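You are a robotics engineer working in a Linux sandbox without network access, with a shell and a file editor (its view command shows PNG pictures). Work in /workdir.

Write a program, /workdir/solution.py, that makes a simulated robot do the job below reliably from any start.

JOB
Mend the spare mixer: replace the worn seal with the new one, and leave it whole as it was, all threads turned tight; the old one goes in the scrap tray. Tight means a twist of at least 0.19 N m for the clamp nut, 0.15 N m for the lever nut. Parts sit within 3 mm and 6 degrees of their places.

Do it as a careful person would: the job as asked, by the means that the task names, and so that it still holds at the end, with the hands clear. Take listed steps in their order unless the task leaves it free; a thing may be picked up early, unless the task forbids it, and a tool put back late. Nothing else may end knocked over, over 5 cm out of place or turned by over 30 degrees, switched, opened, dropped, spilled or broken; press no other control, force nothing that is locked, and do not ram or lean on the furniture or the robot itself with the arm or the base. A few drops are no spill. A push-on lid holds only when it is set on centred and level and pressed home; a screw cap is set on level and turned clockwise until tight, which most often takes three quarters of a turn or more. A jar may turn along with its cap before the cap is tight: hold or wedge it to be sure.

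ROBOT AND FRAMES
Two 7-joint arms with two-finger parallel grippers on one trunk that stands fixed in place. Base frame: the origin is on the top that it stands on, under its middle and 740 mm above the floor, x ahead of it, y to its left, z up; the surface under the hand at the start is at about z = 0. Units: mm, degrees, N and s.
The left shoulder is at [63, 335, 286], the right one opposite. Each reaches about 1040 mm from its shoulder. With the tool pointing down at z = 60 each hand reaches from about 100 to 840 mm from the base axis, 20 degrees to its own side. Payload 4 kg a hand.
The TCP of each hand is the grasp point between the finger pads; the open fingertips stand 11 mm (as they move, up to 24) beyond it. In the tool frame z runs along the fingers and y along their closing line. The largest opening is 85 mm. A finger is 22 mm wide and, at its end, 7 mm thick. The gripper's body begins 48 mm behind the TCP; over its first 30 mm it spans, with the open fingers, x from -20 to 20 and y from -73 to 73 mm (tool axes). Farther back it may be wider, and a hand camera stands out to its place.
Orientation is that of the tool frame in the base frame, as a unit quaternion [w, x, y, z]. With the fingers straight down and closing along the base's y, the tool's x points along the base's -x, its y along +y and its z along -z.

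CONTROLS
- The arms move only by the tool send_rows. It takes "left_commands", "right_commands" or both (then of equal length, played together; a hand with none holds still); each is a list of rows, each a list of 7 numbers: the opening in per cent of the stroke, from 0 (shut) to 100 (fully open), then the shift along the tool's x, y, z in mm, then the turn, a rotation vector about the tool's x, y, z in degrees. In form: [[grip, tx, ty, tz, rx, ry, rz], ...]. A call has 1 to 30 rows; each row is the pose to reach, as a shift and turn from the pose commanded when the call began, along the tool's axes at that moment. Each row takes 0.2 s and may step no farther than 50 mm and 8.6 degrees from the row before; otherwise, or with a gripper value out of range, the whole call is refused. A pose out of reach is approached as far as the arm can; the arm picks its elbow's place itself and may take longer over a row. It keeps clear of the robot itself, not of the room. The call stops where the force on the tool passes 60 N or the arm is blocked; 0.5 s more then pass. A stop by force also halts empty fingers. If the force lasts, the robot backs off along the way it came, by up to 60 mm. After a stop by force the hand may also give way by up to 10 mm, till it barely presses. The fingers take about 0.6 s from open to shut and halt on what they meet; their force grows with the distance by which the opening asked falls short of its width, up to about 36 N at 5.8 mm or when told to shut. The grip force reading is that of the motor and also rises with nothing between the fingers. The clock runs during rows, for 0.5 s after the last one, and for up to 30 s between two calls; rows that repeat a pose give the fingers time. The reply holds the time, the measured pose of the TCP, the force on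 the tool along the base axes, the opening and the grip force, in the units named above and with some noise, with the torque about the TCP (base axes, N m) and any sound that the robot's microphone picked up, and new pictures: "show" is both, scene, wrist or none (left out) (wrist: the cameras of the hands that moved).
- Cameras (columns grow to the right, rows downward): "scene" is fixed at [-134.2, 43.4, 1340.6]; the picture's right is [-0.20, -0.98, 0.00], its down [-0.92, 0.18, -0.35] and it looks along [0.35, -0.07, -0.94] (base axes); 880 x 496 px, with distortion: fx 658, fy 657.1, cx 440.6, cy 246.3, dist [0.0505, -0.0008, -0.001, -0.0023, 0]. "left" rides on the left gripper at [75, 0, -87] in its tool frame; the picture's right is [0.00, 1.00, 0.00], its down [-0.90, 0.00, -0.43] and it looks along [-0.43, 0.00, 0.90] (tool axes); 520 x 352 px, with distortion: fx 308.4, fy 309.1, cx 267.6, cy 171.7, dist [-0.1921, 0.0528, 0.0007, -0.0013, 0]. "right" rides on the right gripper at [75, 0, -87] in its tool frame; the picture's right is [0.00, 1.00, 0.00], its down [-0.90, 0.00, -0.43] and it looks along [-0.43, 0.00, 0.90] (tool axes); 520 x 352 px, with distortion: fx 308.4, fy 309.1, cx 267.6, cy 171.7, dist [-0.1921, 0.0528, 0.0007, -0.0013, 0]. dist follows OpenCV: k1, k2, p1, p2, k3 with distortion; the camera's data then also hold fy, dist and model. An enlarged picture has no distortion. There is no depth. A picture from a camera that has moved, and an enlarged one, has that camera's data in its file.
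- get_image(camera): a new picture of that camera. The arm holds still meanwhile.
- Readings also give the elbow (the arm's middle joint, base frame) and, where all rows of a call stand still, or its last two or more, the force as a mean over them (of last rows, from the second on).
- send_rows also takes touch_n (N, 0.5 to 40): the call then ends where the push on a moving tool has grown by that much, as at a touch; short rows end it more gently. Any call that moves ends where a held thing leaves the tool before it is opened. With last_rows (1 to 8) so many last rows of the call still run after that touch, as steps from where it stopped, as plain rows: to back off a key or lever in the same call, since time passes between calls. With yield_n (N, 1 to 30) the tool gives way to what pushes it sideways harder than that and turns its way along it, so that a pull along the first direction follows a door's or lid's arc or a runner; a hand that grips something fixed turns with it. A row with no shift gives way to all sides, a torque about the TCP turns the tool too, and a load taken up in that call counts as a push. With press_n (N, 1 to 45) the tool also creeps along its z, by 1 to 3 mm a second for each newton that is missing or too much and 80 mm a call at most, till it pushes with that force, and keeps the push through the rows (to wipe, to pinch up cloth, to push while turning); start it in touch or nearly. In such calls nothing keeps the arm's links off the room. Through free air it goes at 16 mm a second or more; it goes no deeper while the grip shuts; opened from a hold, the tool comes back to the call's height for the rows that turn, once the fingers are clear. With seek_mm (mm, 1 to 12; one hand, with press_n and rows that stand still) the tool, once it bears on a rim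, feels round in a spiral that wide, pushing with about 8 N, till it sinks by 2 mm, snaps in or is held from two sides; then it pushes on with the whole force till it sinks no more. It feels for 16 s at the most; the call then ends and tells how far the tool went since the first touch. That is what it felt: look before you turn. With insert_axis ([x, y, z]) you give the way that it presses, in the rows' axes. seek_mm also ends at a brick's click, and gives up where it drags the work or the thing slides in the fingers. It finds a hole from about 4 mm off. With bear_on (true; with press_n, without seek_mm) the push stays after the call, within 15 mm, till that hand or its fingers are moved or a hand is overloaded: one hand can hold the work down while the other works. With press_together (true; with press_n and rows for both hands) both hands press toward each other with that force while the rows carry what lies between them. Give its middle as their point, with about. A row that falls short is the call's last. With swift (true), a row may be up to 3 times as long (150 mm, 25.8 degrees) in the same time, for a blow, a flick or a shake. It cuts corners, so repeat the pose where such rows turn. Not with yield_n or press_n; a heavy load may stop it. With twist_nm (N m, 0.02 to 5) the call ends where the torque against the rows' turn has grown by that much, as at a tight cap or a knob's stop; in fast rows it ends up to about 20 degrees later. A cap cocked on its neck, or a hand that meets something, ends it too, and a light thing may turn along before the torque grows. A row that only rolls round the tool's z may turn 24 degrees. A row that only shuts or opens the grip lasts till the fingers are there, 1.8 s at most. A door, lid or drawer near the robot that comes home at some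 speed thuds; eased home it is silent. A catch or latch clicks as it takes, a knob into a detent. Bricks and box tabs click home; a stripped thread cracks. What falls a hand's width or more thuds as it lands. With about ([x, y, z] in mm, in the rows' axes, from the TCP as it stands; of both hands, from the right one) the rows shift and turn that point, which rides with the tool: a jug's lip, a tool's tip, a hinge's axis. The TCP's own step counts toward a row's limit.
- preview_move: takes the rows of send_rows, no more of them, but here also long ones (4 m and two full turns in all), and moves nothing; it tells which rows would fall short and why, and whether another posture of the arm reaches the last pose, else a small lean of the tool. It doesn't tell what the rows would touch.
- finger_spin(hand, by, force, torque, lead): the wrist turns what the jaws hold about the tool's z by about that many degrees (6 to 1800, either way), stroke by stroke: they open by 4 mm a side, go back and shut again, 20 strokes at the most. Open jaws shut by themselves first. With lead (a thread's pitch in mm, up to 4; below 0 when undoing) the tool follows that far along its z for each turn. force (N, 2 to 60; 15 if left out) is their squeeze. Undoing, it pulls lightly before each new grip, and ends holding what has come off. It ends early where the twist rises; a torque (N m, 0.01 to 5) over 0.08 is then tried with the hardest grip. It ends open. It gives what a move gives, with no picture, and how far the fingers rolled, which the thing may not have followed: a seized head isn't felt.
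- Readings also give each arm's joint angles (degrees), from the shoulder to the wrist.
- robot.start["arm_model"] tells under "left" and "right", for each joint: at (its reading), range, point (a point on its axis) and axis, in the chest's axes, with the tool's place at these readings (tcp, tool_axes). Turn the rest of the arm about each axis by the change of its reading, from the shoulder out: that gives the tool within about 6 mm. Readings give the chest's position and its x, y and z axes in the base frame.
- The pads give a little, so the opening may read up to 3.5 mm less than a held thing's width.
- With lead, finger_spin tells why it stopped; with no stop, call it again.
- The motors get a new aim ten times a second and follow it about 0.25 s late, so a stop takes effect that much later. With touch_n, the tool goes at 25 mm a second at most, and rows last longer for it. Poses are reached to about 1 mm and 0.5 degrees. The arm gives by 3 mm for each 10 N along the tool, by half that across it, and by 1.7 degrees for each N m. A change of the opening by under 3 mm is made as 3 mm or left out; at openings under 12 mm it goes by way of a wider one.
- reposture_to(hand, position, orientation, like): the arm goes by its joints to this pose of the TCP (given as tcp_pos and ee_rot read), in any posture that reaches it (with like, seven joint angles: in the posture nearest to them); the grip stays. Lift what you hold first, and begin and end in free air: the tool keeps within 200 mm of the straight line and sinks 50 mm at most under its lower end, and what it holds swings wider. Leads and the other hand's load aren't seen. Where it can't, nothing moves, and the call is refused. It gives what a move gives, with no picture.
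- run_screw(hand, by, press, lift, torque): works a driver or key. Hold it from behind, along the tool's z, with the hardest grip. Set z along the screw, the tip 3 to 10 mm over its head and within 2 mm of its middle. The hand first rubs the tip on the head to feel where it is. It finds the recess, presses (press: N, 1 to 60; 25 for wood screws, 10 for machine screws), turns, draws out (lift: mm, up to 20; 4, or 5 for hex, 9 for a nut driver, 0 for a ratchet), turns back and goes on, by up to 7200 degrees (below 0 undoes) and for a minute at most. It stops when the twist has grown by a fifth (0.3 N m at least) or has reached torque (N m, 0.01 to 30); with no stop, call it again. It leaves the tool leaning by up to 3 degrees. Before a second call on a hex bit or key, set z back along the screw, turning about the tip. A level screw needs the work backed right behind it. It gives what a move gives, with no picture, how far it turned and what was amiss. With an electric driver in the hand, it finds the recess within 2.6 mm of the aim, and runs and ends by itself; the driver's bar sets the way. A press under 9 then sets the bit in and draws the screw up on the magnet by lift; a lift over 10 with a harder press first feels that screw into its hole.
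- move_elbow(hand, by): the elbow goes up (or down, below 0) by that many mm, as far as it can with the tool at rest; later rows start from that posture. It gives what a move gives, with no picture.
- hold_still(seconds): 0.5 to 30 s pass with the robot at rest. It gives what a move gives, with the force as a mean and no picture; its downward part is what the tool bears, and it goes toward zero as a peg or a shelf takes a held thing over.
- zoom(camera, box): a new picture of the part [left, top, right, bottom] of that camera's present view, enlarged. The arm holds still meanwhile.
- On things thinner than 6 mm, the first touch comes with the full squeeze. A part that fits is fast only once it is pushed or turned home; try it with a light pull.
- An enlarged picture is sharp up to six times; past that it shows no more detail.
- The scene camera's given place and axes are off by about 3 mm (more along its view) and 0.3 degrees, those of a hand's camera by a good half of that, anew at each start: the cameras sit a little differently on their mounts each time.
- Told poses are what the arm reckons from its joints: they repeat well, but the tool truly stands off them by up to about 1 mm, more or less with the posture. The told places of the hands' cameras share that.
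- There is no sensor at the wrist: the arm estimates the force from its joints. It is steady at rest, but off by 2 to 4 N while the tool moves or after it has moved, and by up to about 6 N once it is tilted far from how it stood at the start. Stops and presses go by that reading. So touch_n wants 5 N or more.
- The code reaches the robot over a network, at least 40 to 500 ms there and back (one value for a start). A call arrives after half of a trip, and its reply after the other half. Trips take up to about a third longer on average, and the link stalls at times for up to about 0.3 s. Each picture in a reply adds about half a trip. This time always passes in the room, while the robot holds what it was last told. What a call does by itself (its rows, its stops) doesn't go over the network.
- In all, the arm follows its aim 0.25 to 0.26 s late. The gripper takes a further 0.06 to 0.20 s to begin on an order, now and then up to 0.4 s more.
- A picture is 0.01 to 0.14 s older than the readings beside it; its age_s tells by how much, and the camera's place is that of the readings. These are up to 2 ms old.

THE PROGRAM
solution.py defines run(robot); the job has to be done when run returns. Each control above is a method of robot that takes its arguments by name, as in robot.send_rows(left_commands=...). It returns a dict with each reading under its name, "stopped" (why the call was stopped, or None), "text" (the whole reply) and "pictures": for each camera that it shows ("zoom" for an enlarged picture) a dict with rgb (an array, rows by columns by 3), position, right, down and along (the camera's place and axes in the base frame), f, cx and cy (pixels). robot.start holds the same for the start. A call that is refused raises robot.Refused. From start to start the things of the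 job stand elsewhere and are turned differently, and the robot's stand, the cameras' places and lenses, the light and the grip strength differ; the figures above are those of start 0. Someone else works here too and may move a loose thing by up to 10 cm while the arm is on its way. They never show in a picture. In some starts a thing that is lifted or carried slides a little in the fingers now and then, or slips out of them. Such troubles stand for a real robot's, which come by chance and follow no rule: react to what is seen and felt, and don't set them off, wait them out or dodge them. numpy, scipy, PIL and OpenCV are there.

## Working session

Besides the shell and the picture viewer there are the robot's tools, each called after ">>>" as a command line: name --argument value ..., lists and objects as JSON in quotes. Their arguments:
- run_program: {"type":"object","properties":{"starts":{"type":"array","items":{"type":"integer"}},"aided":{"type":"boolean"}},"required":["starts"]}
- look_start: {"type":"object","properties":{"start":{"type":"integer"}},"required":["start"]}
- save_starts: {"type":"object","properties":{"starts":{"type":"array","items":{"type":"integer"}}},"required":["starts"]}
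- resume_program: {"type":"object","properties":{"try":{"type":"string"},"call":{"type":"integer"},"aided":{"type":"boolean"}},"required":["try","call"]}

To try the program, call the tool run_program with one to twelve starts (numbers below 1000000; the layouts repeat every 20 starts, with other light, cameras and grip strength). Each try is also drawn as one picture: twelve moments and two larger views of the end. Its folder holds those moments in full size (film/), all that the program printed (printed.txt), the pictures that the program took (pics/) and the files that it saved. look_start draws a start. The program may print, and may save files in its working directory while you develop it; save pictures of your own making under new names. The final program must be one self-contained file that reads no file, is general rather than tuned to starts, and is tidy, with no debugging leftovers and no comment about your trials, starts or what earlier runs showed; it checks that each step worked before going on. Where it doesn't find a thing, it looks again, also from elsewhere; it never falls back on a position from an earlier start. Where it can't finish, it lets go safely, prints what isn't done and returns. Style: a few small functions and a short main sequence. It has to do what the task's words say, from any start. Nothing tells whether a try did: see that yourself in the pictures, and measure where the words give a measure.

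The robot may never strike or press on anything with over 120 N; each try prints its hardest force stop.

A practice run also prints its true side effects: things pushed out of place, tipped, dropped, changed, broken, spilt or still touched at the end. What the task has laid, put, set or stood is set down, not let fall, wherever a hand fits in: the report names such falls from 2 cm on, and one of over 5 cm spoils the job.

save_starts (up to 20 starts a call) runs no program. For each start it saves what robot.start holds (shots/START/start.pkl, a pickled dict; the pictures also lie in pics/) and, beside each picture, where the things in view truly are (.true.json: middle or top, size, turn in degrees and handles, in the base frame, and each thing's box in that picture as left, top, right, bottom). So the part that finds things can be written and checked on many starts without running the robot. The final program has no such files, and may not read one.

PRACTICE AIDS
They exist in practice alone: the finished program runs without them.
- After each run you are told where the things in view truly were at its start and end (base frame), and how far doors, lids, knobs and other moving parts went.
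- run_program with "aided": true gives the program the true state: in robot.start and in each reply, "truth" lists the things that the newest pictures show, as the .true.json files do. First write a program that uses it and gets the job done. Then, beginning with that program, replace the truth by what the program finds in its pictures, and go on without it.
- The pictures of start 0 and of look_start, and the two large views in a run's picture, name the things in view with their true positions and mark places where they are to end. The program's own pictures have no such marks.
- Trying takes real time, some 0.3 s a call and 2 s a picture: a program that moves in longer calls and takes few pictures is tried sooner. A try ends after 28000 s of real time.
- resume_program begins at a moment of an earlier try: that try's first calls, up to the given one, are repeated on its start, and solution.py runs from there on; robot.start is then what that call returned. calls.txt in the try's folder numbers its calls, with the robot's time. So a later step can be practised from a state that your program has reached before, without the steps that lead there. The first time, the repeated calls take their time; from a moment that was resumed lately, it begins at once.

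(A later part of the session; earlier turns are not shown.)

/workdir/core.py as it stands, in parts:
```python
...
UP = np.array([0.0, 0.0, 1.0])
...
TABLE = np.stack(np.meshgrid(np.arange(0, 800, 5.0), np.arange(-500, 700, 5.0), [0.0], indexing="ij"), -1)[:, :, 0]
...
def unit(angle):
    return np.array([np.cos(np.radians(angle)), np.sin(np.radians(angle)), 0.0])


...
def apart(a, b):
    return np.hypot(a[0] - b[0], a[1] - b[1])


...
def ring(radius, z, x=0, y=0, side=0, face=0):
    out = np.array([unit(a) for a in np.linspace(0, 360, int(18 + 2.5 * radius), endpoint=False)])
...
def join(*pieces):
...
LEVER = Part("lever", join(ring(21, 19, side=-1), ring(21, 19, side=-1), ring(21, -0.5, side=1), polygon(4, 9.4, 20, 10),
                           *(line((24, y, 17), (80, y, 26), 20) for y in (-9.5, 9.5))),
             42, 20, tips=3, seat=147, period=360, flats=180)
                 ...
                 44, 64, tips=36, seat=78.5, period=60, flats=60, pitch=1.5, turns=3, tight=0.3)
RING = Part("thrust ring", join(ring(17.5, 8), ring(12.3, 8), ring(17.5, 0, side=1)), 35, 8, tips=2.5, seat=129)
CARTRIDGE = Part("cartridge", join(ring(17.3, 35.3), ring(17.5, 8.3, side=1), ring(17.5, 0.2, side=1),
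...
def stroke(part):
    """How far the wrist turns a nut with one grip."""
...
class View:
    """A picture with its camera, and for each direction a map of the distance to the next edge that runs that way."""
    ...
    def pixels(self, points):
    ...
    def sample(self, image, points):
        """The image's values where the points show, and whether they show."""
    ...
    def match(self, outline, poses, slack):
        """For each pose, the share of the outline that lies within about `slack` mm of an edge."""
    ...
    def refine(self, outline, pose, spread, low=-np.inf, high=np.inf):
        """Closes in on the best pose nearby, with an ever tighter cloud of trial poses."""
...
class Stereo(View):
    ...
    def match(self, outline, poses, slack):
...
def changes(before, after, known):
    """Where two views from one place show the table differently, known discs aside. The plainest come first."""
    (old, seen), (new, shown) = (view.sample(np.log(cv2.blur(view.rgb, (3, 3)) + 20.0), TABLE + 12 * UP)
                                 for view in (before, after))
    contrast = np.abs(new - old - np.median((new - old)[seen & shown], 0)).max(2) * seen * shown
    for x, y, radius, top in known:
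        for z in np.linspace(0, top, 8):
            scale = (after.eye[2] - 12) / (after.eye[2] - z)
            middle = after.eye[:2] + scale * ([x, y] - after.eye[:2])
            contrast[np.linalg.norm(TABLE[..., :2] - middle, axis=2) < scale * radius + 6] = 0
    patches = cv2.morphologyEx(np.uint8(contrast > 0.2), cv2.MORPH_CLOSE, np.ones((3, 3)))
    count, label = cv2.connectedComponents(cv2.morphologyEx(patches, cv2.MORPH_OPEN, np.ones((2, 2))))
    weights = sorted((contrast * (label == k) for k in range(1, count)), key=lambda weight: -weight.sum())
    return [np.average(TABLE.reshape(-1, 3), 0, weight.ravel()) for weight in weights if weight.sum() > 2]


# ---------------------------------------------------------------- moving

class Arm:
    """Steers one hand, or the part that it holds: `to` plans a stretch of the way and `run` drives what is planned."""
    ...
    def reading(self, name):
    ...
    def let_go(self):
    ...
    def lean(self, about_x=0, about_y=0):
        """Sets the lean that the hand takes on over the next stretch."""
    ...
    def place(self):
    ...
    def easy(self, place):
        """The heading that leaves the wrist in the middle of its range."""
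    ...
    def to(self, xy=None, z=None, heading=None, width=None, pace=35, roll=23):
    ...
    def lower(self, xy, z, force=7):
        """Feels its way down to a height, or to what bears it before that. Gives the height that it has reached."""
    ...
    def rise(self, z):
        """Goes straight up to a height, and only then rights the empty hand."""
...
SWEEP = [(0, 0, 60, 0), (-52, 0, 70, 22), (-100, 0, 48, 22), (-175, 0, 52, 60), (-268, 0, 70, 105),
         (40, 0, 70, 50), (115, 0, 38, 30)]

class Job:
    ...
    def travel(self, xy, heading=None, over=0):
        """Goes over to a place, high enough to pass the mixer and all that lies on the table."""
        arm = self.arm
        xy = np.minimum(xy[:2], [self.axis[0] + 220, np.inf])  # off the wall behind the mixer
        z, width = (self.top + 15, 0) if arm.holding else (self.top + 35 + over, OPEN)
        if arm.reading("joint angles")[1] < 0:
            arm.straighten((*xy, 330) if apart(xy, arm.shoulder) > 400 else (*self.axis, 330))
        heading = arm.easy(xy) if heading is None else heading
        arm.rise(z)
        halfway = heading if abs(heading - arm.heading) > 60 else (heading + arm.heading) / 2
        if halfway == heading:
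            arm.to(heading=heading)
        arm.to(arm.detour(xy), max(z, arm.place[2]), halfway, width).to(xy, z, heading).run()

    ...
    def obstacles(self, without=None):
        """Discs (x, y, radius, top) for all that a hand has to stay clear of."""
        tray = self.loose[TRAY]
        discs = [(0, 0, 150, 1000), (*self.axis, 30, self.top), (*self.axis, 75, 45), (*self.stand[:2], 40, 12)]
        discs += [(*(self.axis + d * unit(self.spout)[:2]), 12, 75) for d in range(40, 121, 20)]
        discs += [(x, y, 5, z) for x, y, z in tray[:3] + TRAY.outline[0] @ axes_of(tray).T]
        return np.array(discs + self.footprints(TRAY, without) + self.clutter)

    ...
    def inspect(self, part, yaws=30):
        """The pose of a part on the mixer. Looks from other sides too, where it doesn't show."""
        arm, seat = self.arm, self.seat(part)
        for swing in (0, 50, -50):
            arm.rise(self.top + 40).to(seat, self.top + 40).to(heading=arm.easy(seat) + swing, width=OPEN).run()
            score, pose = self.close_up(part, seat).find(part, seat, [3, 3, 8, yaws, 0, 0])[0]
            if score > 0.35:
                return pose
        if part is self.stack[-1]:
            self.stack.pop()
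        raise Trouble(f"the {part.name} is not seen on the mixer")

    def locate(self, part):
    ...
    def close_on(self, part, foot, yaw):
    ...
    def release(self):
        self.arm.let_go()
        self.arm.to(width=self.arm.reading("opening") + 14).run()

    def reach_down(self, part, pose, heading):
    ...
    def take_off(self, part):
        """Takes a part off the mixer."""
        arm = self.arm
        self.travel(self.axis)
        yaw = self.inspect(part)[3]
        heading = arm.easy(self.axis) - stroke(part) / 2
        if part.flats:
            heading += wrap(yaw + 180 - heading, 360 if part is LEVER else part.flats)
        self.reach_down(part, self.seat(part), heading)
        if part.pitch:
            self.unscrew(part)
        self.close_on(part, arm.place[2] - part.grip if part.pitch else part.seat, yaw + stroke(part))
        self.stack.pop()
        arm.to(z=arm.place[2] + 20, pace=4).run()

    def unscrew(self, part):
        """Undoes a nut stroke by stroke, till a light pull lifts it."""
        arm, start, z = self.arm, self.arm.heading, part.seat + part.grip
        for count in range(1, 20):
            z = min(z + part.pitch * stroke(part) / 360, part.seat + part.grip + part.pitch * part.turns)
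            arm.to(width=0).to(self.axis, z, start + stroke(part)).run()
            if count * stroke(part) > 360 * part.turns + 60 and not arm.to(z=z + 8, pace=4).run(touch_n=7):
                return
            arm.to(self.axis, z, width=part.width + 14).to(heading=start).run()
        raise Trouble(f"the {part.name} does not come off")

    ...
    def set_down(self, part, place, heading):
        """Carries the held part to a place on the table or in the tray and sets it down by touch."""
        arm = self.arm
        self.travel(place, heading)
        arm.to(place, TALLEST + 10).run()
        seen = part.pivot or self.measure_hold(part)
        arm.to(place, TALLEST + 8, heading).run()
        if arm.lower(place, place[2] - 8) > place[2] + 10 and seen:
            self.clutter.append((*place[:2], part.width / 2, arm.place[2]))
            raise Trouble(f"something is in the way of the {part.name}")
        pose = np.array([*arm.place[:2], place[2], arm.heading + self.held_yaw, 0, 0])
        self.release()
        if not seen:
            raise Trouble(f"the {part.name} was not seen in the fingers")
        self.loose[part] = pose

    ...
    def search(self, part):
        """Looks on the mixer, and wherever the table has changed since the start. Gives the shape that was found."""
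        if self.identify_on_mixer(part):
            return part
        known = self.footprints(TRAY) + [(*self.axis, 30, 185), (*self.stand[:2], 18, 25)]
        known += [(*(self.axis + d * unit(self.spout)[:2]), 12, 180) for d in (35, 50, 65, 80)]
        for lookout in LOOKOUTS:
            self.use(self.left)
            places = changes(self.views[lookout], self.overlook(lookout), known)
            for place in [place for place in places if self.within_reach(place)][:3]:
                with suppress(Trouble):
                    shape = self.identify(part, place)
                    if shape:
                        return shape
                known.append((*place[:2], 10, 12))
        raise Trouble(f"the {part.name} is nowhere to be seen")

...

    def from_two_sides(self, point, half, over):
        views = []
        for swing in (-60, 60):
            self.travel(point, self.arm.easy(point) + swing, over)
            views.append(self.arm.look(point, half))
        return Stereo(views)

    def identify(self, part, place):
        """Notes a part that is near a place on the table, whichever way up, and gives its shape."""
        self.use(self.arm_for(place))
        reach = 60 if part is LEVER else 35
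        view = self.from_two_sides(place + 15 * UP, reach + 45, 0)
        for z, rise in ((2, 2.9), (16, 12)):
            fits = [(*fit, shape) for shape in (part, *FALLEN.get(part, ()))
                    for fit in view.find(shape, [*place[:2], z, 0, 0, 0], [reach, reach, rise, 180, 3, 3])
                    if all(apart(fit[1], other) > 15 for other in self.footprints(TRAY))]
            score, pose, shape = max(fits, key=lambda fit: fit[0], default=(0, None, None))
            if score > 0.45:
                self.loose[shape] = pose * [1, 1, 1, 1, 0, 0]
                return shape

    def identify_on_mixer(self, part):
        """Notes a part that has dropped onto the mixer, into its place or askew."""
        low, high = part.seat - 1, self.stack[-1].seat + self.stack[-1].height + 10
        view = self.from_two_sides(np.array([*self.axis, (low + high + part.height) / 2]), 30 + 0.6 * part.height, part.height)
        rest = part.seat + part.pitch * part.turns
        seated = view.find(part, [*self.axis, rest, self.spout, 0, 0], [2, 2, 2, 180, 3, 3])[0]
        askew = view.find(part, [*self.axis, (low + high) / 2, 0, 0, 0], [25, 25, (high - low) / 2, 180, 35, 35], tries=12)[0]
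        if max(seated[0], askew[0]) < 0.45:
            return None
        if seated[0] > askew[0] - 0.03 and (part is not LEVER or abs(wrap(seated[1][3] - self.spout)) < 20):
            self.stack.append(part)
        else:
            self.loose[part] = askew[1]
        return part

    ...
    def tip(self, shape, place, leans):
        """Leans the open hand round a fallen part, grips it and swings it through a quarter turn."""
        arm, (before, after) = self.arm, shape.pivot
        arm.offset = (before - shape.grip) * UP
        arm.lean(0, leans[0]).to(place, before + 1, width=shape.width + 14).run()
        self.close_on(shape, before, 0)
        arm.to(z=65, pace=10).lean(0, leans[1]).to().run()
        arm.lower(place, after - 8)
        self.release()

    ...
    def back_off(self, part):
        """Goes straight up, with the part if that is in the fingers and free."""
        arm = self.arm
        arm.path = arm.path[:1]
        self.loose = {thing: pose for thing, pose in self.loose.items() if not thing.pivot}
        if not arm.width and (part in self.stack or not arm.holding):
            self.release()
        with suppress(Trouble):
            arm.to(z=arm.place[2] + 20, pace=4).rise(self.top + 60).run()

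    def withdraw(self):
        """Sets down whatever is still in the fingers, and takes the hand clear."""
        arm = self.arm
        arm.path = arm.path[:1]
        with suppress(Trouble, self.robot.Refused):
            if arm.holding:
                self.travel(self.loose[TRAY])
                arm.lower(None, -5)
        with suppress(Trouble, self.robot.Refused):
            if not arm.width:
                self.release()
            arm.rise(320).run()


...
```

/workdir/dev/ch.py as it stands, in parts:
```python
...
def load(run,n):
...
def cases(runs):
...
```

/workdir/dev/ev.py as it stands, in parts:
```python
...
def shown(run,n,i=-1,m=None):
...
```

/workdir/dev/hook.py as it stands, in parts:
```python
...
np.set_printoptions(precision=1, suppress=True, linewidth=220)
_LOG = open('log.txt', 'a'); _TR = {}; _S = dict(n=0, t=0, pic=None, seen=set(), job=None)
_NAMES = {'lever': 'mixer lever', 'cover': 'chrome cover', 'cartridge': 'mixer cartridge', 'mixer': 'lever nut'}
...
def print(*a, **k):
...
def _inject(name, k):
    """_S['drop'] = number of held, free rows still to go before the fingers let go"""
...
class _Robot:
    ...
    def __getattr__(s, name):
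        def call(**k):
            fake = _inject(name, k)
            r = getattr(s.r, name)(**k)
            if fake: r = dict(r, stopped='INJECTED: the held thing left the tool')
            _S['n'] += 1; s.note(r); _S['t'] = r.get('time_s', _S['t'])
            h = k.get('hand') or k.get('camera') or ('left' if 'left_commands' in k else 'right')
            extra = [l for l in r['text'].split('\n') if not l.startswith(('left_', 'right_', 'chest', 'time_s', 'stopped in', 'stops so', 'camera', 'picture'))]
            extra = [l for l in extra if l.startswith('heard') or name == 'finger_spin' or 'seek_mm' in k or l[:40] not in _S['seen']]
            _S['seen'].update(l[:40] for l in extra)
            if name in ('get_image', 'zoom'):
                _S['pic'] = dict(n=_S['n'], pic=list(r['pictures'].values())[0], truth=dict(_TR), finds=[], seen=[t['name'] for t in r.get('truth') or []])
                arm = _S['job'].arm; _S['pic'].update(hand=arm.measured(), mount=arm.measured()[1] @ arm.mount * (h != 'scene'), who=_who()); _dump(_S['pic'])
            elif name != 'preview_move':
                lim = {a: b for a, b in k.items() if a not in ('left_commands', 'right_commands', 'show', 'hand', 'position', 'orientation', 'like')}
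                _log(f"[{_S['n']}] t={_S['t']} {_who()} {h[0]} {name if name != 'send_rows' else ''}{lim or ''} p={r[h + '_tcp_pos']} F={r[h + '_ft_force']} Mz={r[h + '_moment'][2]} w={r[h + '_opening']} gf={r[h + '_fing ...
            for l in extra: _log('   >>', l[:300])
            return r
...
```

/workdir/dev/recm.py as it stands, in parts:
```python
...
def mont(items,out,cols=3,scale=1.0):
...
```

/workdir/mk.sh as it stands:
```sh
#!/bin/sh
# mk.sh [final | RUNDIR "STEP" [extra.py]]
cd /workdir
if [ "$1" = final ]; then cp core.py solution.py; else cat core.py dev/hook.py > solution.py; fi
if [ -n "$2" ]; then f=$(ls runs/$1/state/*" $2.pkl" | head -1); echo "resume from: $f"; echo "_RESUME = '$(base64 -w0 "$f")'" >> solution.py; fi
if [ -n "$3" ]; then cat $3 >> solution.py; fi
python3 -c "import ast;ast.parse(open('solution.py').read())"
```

View /tmp/m.png

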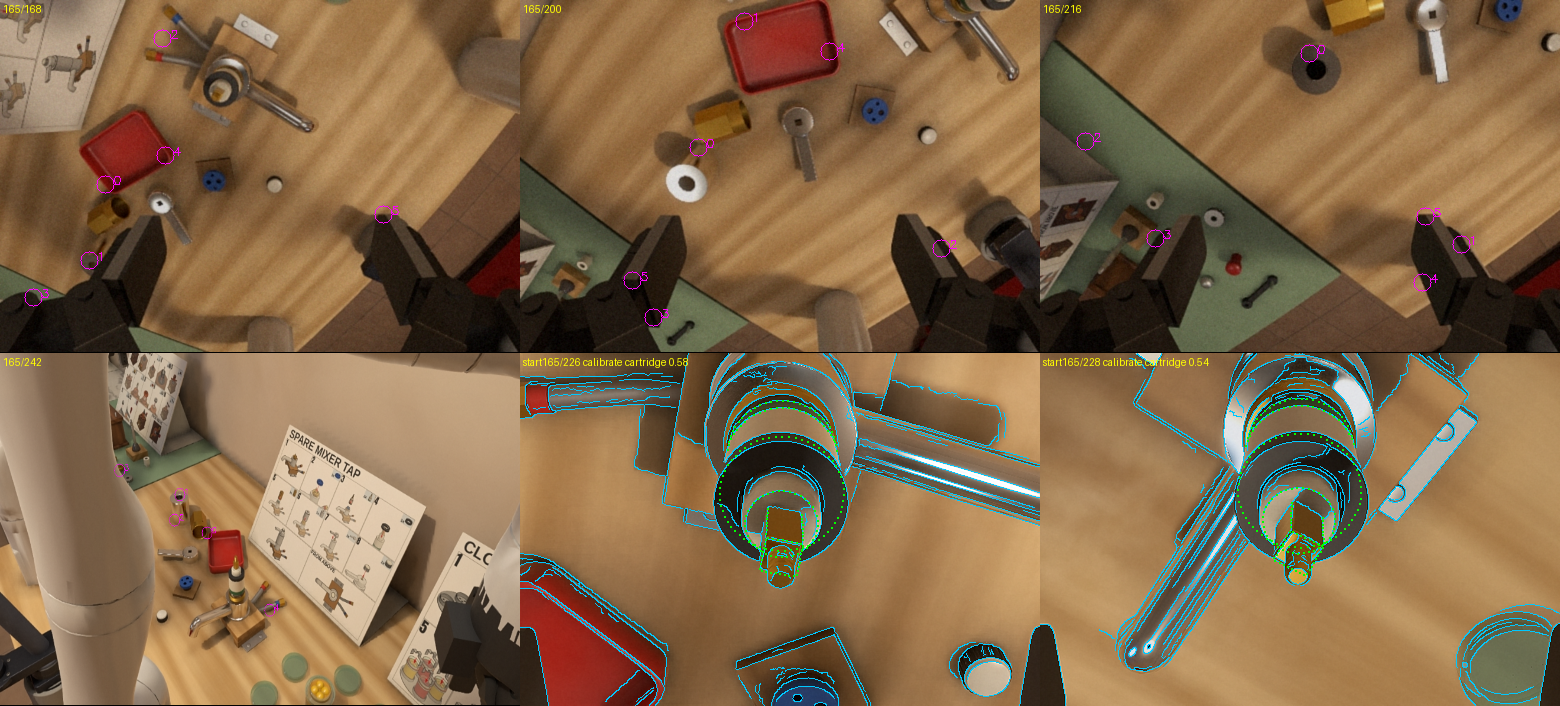

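```bash
cd /workdir/dev; cat > ch2.py <<'E'
from ch import *
NAMES={'lever': 'mixer lever', 'cover': 'chrome cover', 'cartridge': 'mixer cartridge'}
def collect(runs):
    out=[];seen=set()
    for c in cases(runs):
        t=c['true']
        if not t or t['centre'][2]>45: continue
        c['p']=np.array(t['centre'],float);key=(c['run'],c['part'],c['before'],tuple(np.round(c['p'][:2]/15)))
        u,v,ok=c['a'].pixels(c['p'])
        d=load(c['run'],c['n'])[1]
        if key in seen or not ok or NAMES.get(c['part'],c['part']) not in d['seen']: continue
        seen.add(key);c['axis']=np.array([k[:2] for k in c['known'] if k[3]==185][0]);c['known']=[k for k in c['known'] if k[2:]!=(10,12)]
        for w in 'ab': c[w].gaps=None
        c['scene']=c['a'].rgb.shape[1]>600;out.append(c)
    return out
def inreach(p,axis):
    a,s=p[:2]-axis;return a<(340 if s>150 else 180) and s<650 and p[0]>60 and s>-300
def test(f,cs,verbose=False):
    ranks=[]
    for c in cs:
        P=[p for p in f(c['b'],c['a'],c['known']) if inreach(p,c['axis'])]
        r=next((k for k,p in enumerate(P) if apart(p,c['p'])<35),9);ranks.append(min(r,9))
        if verbose and r>0: print(c['id'],c['part'],'scene' if c['scene'] else '',c['p'],r,len(P),[p[:2].round() for p in P[:3]])
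    print('ranks',np.bincount(ranks,minlength=10))
if __name__=='__main__':
    cs=collect('024,025');pickle.dump(cs,open('/tmp/cs.pkl','wb'));print(len(cs));test(changes,cs)
E
python3 ch2.py; cat > ch3.py <<'E'
from ch2 import *
cs=pickle.load(open('/tmp/cs.pkl','rb'))
def make(dil=5,shade=0.0,thr=0.1,sig=2.5,mode='col',floor=0.01,pad=6):
  def f(before,after,known):
    old,new=(np.log(cv2.blur(v.rgb,(2,2))+20.0).astype(np.float32) for v in (before,after))
    new-=np.median(new-old,(0,1))
    K=np.ones((dil,dil))
    if mode=='col':
        low,high=cv2.erode(old,K),cv2.dilate(old,K)
        dim=np.clip((new-old).mean(2,keepdims=True),-shade,0)
        d=np.maximum(new-high,low-new+dim).max(2)
        if shade: d=np.minimum(np.maximum(new-dim-high,low-new+dim).max(2),np.maximum(new-high,low-new).max(2))
    else: d=(after.slope-1.3*cv2.dilate(before.slope,K))/1000
    s,ok=after.sample(cv2.blur(np.clip(d-thr,0,0.3),(3,3)),TABLE+12*UP);s=s*ok
    for x,y,radius,top in known:
        for z in np.linspace(0,top,8):
            scale=(after.eye[2]-12)/(after.eye[2]-z);middle=after.eye[:2]+scale*([x,y]-after.eye[:2])
            s[np.linalg.norm(TABLE[...,:2]-middle,axis=2)<scale*radius+pad]=0
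    s=cv2.GaussianBlur(s,(0,0),sig);pk=(s==cv2.dilate(s,np.ones((13,13))))&(s>floor)
    return TABLE[pk][np.argsort(-s[pk])]
  return f
if __name__=='__main__':
  for k in [dict(),dict(dil=7),dict(shade=.5),dict(shade=.5,thr=.05),dict(shade=.7,thr=.07),dict(shade=.5,dil=7,thr=.07),dict(mode='e',thr=.1),dict(mode='e',thr=.2),dict(mode='e',thr=.3,floor=.003),dict(mode='e',thr=.2,dil=7)]:
    print(k,end=' ');test(make(**k),cs)
E
python3 ch3.py
```

```text
27
ranks [11  2  3  1  0  0  0  0  0 10]
{} ranks [19  4  1  0  0  0  0  0  0  3]
{'dil': 7} ranks [19  4  0  0  0  0  0  0  0  4]
{'shade': 0.5} ranks [17  6  0  0  0  0  0  0  0  4]
{'shade': 0.5, 'thr': 0.05} ranks [17  5  1  1  0  0  0  0  0  3]
{'shade': 0.7, 'thr': 0.07} ranks [17  5  1  0  1  0  0  0  0  3]
{'shade': 0.5, 'dil': 7, 'thr': 0.07} ranks [18  6  0  0  0  0  0  0  0  3]
{'mode': 'e', 'thr': 0.1} ranks [17  3  1  0  0  0  0  0  0  6]
{'mode': 'e', 'thr': 0.2} ranks [14  6  0  0  1  0  0  0  0  6]
{'mode': 'e', 'thr': 0.3, 'floor': 0.003} ranks [14  6  0  0  0  0  0  1  0  6]
{'mode': 'e', 'thr': 0.2, 'dil': 7} ranks [14  5  2  0  0  0  0  0  0  6]
```

```bash
cd /workdir/dev; python3 - <<'E'
from ch3 import *
f=make(dil=5,thr=.1)
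test(f,cs,True)
it=[]
for c in cs:
    P=[p for p in f(c['b'],c['a'],c['known']) if inreach(p,c['axis'])]
    if not any(apart(p,c['p'])<35 for p in P[:3]):
        a=c['a'].rgb.copy();u,v,_=c['a'].pixels(c['p']);cv2.circle(a,(int(u),int(v)),20,(0,255,0),1);it.append((cv2.resize(a,(520,352)),c['id']+c['part']))
mont(it,'/tmp/m.png',3,0.9)
print([len([p for p in f(c['b'],c['a'],c['known']) if inreach(p,c['axis'])]) for c in cs])
E
```

```text
142/252 worn seal scene [345.  79.   4.] 1 7 [array([510.,  35.]), array([345.,  70.]), array([455., 360.])]
143/109 cover scene [281. -13.  28.] 2 3 [array([295.,  60.]), array([330., 200.]), array([280.,  10.])]
154/089 cover scene [  45. -258.   27.] 9 2 [array([360., 175.]), array([305., -35.])]
160/016 cartridge  [340.  12.  20.] 9 4 [array([405.,  50.]), array([305.,  50.]), array([ 370., -125.])]
160/173 clamp nut  [323.  23.  22.] 1 5 [array([405.,  50.]), array([305.,  50.]), array([ 370., -125.])]
165/200 clamp nut  [461. 190.  22.] 1 3 [array([440., 305.]), array([485., 205.]), array([535.,  75.])]
165/216 clamp nut  [461. 190.  22.] 9 2 [array([450., 275.]), array([360., 165.])]
165/485 cartridge  [597. 296.  17.] 1 17 [array([440., 305.]), array([575., 300.]), array([450., 120.])]
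ranks [19  4  1  0  0  0  0  0  0  3]
[1, 4, 1, 5, 7, 2, 3, 4, 2, 4, 3, 4, 4, 5, 3, 5, 3, 2, 6, 4, 22, 17, 16, 3, 13, 5, 2]
```

View /tmp/m.png

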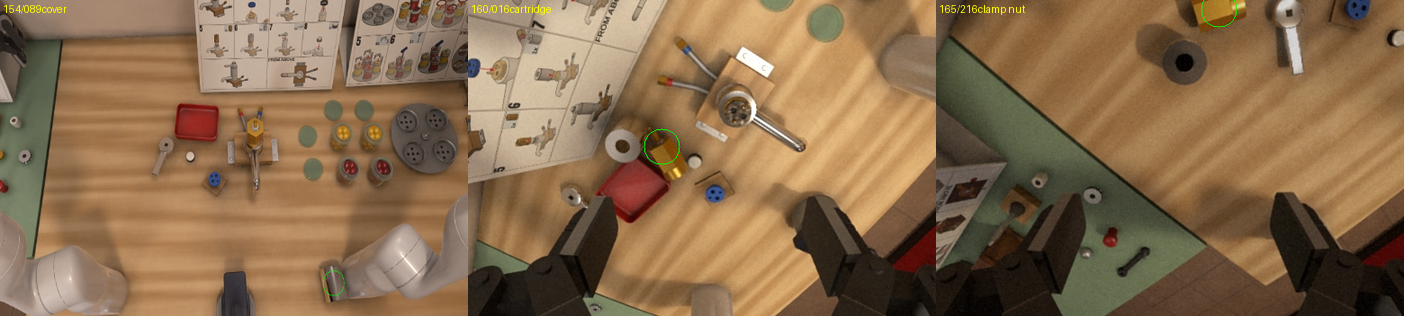

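```bash
cd /workdir/dev; grep -h "FIND.*thrust ring" ../runs/025_start16[679]/log.txt | sed 's/, /,/g; s/   */ /g' | cut -c1-130 | head -12; python3 - <<'E'
from ev import *
import re
it=[]
for run in ('025_start166','025_start167'):
    for l in open(f'/workdir/runs/{run}/log.txt'):
        m=re.match(r'\s+FIND (\d+) (inspect|measure_hold) thrust ring',l)
        if m and not any(f'/{m[1]} ' in x[1] and run[4:] in x[1] for x in it):
            im,t=shown(run,int(m[1]),0,1);it.append((im[:,60:460],t))
mont(it[:4],'/tmp/m.png',4,1)
E
```

```text
 FIND 128 inspect thrust ring [0.61,0.61,0.6] [329.8 -68. 132.8 179.2 0. 0. ] err=[0.8 1. 3.8] 0.0 tilt=0.0 0.3s
 FIND 136 measure_hold thrust ring [0.58,0.54,0.51] [ -0.7 1.2 -23.4 -124.6 -0.4 -1.5] err=[1. 1. 2.7] 0.0 tilt=1.0 0.3s
 FIND 146 inspect thrust ring [0.58,0.58,0.57] [ 378.2 -119. 132.4 179.6 0. 0. ] err=[-0.8 -0. 3.4] 0.0 tilt=0.0 0.3s
 FIND 154 measure_hold thrust ring [0.58,0.58,0.54] [ -0.7 0.1 -22.8 -125.3 -0.4 -0.7] err=[-1.2 0.5 1.7] 0.0 tilt=2.0 0.2s
 FIND 154 measure_hold thrust ring [0.58,0.57] [ -1.9 0.3 -25.2 -125.3 0.5 0. ] err=[-2.4 0.9 -0.7] 0.0 tilt=2.0 0.2s
 FIND 240 inspect thrust ring [0.6,0.6,0.59] [ 379.6 -121.1 132.6 179.5 0. 0. ] err=[ 0.6 -1.1 3.6] 0.0 tilt=0.0 0.2s
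 FIND 248 measure_hold thrust ring [0.54,0.53,0.52] [ -0.9 -0.9 -25. -125.1 -0.3 14.8] err=[-0.5 -0.1 1. ] 0.0 tilt=3.0 0.3s
```

View /tmp/m.png

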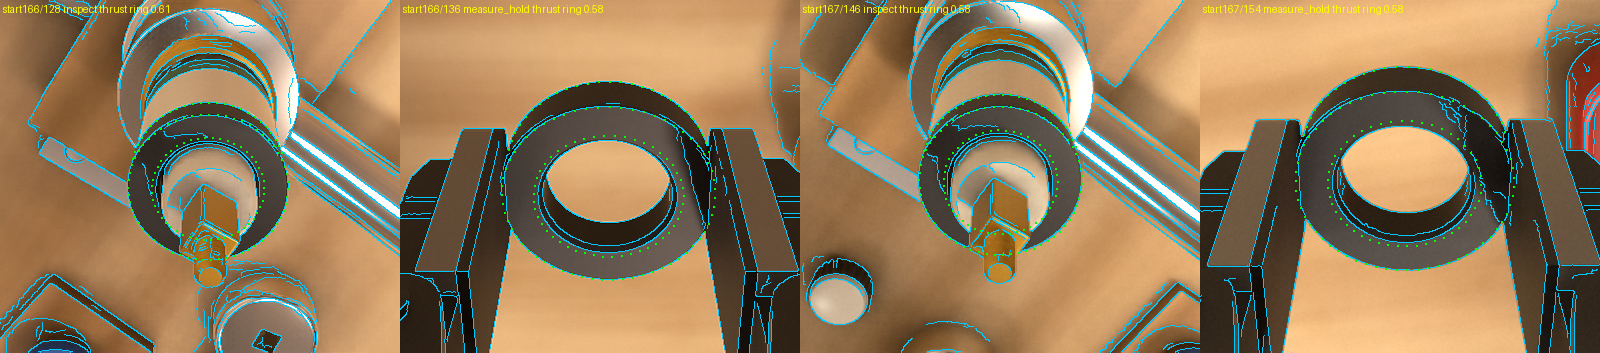

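```bash
cd /workdir/dev; python3 - <<'E'
from ev import *
import itertools
K=[]
for f in sorted(glob.glob('/workdir/runs/02[45]*/rec/[0-9]*.pkl')):
    if '160' in f.split('/')[3]: continue
    d=pickle.load(open(f,'rb'))
    for k in d['finds'][:1]:
        if k['part']=='thrust ring' and 'eye' in k and k['fits'][0][0]>0.5:
            v=View(d['pic'],np.zeros(3));v.eye,v.axes=k['eye'],k['axes'];p=k['fits'][0][1].copy();t=k['true'].copy()
            if k['who']=='measure_hold': t[:3]=(t[:3]-k['hand'][0])@k['hand'][1]
            K.append((v,p,t,k['who']))
print(len(K),[k[3][:4] for k in K])
for R,r,h in itertools.product((17.5,17.8),(10.7,11,11.3),(7.5,8)):
    o=join(ring(R,h),ring(r,h),ring(R,0,side=1));S=[];Z=[]
    for v,p,t,w in K:
        s,q=v.refine(o,np.r_[p[:2],(p[2]+t[2])/2,0,0,0],[1,1,2,0,1*(w=='measure_hold'),1*(w=='measure_hold')]);S.append(s);Z.append(q[2]-t[2])
    print(R,r,h,np.round(np.mean(S),2),np.round(np.min(S),2),np.array(Z))
E
```

```text
14 ['insp', 'spot', 'spot', 'pick', 'meas', 'insp', 'meas', 'insp', 'meas', 'insp', 'meas', 'insp', 'meas', 'insp']
17.5 10.7 7.5 0.78 0.63 [4.8 7.8 6.3 3.  1.  4.  2.8 4.9 2.5 3.4 1.6 4.  2.7 3.9]
17.5 10.7 8 0.77 0.65 [3.8 7.2 5.8 2.  0.2 3.2 1.9 3.8 1.1 2.9 0.1 3.5 2.3 3. ]
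17.5 11 7.5 0.77 0.64 [ 4.5 10.2  6.8  3.4  2.4  4.   3.5  4.9  3.8  3.4  2.8  4.3  3.3  3.5]
17.5 11 8 0.77 0.65 [4.1 8.2 6.3 2.9 1.1 3.3 2.  3.9 2.5 2.7 1.5 3.3 2.6 3. ]
17.5 11.3 7.5 0.81 0.68 [5.  7.6 6.7 3.6 2.5 4.6 3.5 4.9 3.8 3.8 3.3 4.4 4.  4.5]
17.5 11.3 8 0.81 0.69 [4.5 6.9 6.3 2.6 1.7 3.  2.6 4.3 2.9 2.9 1.8 3.6 3.2 3.6]
17.8 10.7 7.5 0.76 0.63 [ 2.1  1.8  2.5  1.4 -0.2  1.8  0.5  2.1  0.9  1.1  0.5  1.6  0.9  1.1]
17.8 10.7 8 0.76 0.65 [ 1.1  1.2  0.9 -0.  -0.5  0.8  0.7  1.4  0.9  0.1 -0.1  0.9  0.9  0.4]
17.8 11 7.5 0.76 0.63 [2.  2.1 0.1 1.1 0.2 1.3 0.6 1.8 1.1 0.7 0.3 1.4 1.7 0.8]
17.8 11 8 0.76 0.64 [ 1.4  0.5 -0.3 -0.1 -1.2  0.8 -0.8  0.8 -0.6  0.2 -0.8  0.9  0.4  0.3]
17.8 11.3 7.5 0.78 0.66 [2.2 2.5 1.4 1.6 0.9 1.9 2.1 2.1 2.6 1.1 1.6 2.  2.1 1.2]
17.8 11.3 8 0.78 0.67 [ 1.4  1.8  0.6  0.9 -0.3  0.9  0.9  1.1  1.3  0.7  0.3  0.8  1.1  0.9]
```

```bash
cd /workdir; cp core.py dev/core_025.py; python3 - <<'E'
s=open('core.py').read()
def rep(old,new):
    global s
    assert s.count(old)==1,(s.count(old),old)
    s=s.replace(old,new)
rep('join(ring(17.5, 8), ring(12.3, 8), ring(17.5, 0, side=1)), 35, 8,','join(ring(17.85, 8), ring(11.3, 8), ring(17.85, 0, side=1)), 36, 8,')
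rep(s[s.index('    (old, seen), (new, shown) = (view.sample'):s.index('    for x, y, radius, top in known:')],
'''    old, new = (np.log(cv2.blur(view.rgb, (2, 2)) + np.float32(20)) for view in (before, after))
    new -= np.median(new - old, (0, 1))
    excess = np.maximum(new - cv2.dilate(old, np.ones((5, 5))), cv2.erode(old, np.ones((5, 5))) - new).max(2)
    contrast = np.multiply(*after.sample(cv2.blur(np.clip(excess - 0.1, 0, 0.3), (3, 3)), TABLE + 12 * UP))
''')
rep(s[s.index('    patches = cv2.morphologyEx'):s.index('\n\n# ---------------------------------------------------------------- moving')],
'''    contrast = cv2.GaussianBlur(contrast, (0, 0), 2.5)
    peaks = (contrast == cv2.dilate(contrast, np.ones((13, 13)))) & (contrast > 0.01)
    return TABLE[peaks][np.argsort(-contrast[peaks])]
''')
rep('''         (40, 0, 70, 50), (115, 0, 38, 30)]''','''         (40, 0, 70, 50), (115, 0, 38, 30), (150, 0, 55, 200)]''')
rep('''        discs += [(*(self.axis + d * unit(self.spout)[:2]), 12, 75) for d in range(40, 121, 20)]
''','''        discs += [(*(self.axis + d * unit(self.spout)[:2]), 12, 180 if LEVER in self.stack and d < 90 else 80)
                  for d in range(40, 121, 20)]
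''')
rep('''        arm.to(z=65, pace=10).lean(0, leans[1]).to().run()
        arm.lower(place, after - 8)
''','''        arm.to(z=65, pace=10).lean(0, leans[1]).to().to(z=after + 5, pace=10).run()
        arm.lower(place, after - 5, 12)
''')
rep('''        self.close_on(part, arm.place[2] - part.grip if part.pitch else part.seat, yaw + stroke(part))
        self.stack.pop()
''','''        self.stack.pop()
        self.close_on(part, arm.place[2] - part.grip if part.pitch else part.seat, yaw + stroke(part))
''')
rep('''            if count * stroke(part) > 360 * part.turns + 60 and not arm.to(z=z + 8, pace=4).run(touch_n=7):
''','''            free = count * stroke(part) > 360 * part.turns + 60 or part in self.fallen
            if free and not arm.to(z=z + 8, pace=4).run(touch_n=7):
''')
rep('''        if self.identify_on_mixer(part):
            return part
''','''        if self.identify_on_mixer(part, 0.63):
            return part
''')
rep('''                known.append((*place[:2], 10, 12))
''','''                known.append((*place[:2], 20, 12))
        if self.identify_on_mixer(part, 0.45):
            return part
''')
rep("def identify_on_mixer(self, part):","def identify_on_mixer(self, part, least):")
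rep("if max(seated[0], askew[0]) < 0.45:","if max(seated[0], askew[0]) < least:")
rep('''    def from_two_sides(self, point, half, over):
        views = []
        for swing in (-60, 60):
            self.travel(point, self.arm.easy(point) + swing, over)
''','''    def from_two_sides(self, part, point, half):
        """Two views of a point, from high enough to pass the missing part wherever it is."""
        views = []
        for swing in (-60, 60):
            self.travel(point, self.arm.easy(point) + swing, over=part.height)
''')
rep('''        reach = 60 if part is LEVER else 35
        view = self.from_two_sides(place + 15 * UP, reach + 45, 0)
''','''        reach = 65 if part is LEVER else 45
        view = self.from_two_sides(part, place + 15 * UP, reach + 45)
''')
rep('''self.from_two_sides(np.array([*self.axis, (low + high + part.height) / 2]), 30 + 0.6 * part.height, part.height)''',
'''self.from_two_sides(part, np.array([*self.axis, (low + high + part.height) / 2]), 30 + 0.6 * part.height)''')
rep('''        if not arm.width and (part in self.stack or not arm.holding):
            self.release()
        with suppress(Trouble):
            arm.to(z''','''        if part in self.stack or not arm.holding:
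            self.release()
        with suppress(Trouble):
            arm.to(z''')
rep('''        self.arm.let_go()
        self.arm.to(width=self.arm.reading("opening") + 14).run()
''','''        arm = self.arm
        arm.let_go()
        if not arm.width:
            arm.to(width=arm.reading("opening") + 14).run()
''')
rep('''            if not arm.width:
                self.release()
            arm.rise(320)''','''            self.release()
            arm.rise(320)''')
open('core.py','w').write(s)
h=open('dev/hook.py').read()
h=h.replace("            fake = _inject(name, k)\n","            if _S['t'] > _LIMIT and not _S.get('over'): _S['over'] = True; raise TimeoutError('over the dev time limit')\n            fake = _inject(name, k)\n").replace("_LOG = open(","_LIMIT = 1500; _LOG = open(")
open('dev/hook.py','w').write(h)
E
./mk.sh "" "" dev/x_drop.py; cd dev; timeout 280 python3 mock.py 2 | tail -3;  tail -1 /tmp/mock/log.txt | cut -c1-100; python3 -c "
from ch3 import *
test(changes,cs)"; cd ..; ./mk.sh
```

```text
END 827.4 {'lever nut': None, 'lever': None, 'cover': None, 'clamp nut': None, 'thrust ring': None, 
ranks [19  4  1  0  0  0  0  0  0  3]
```

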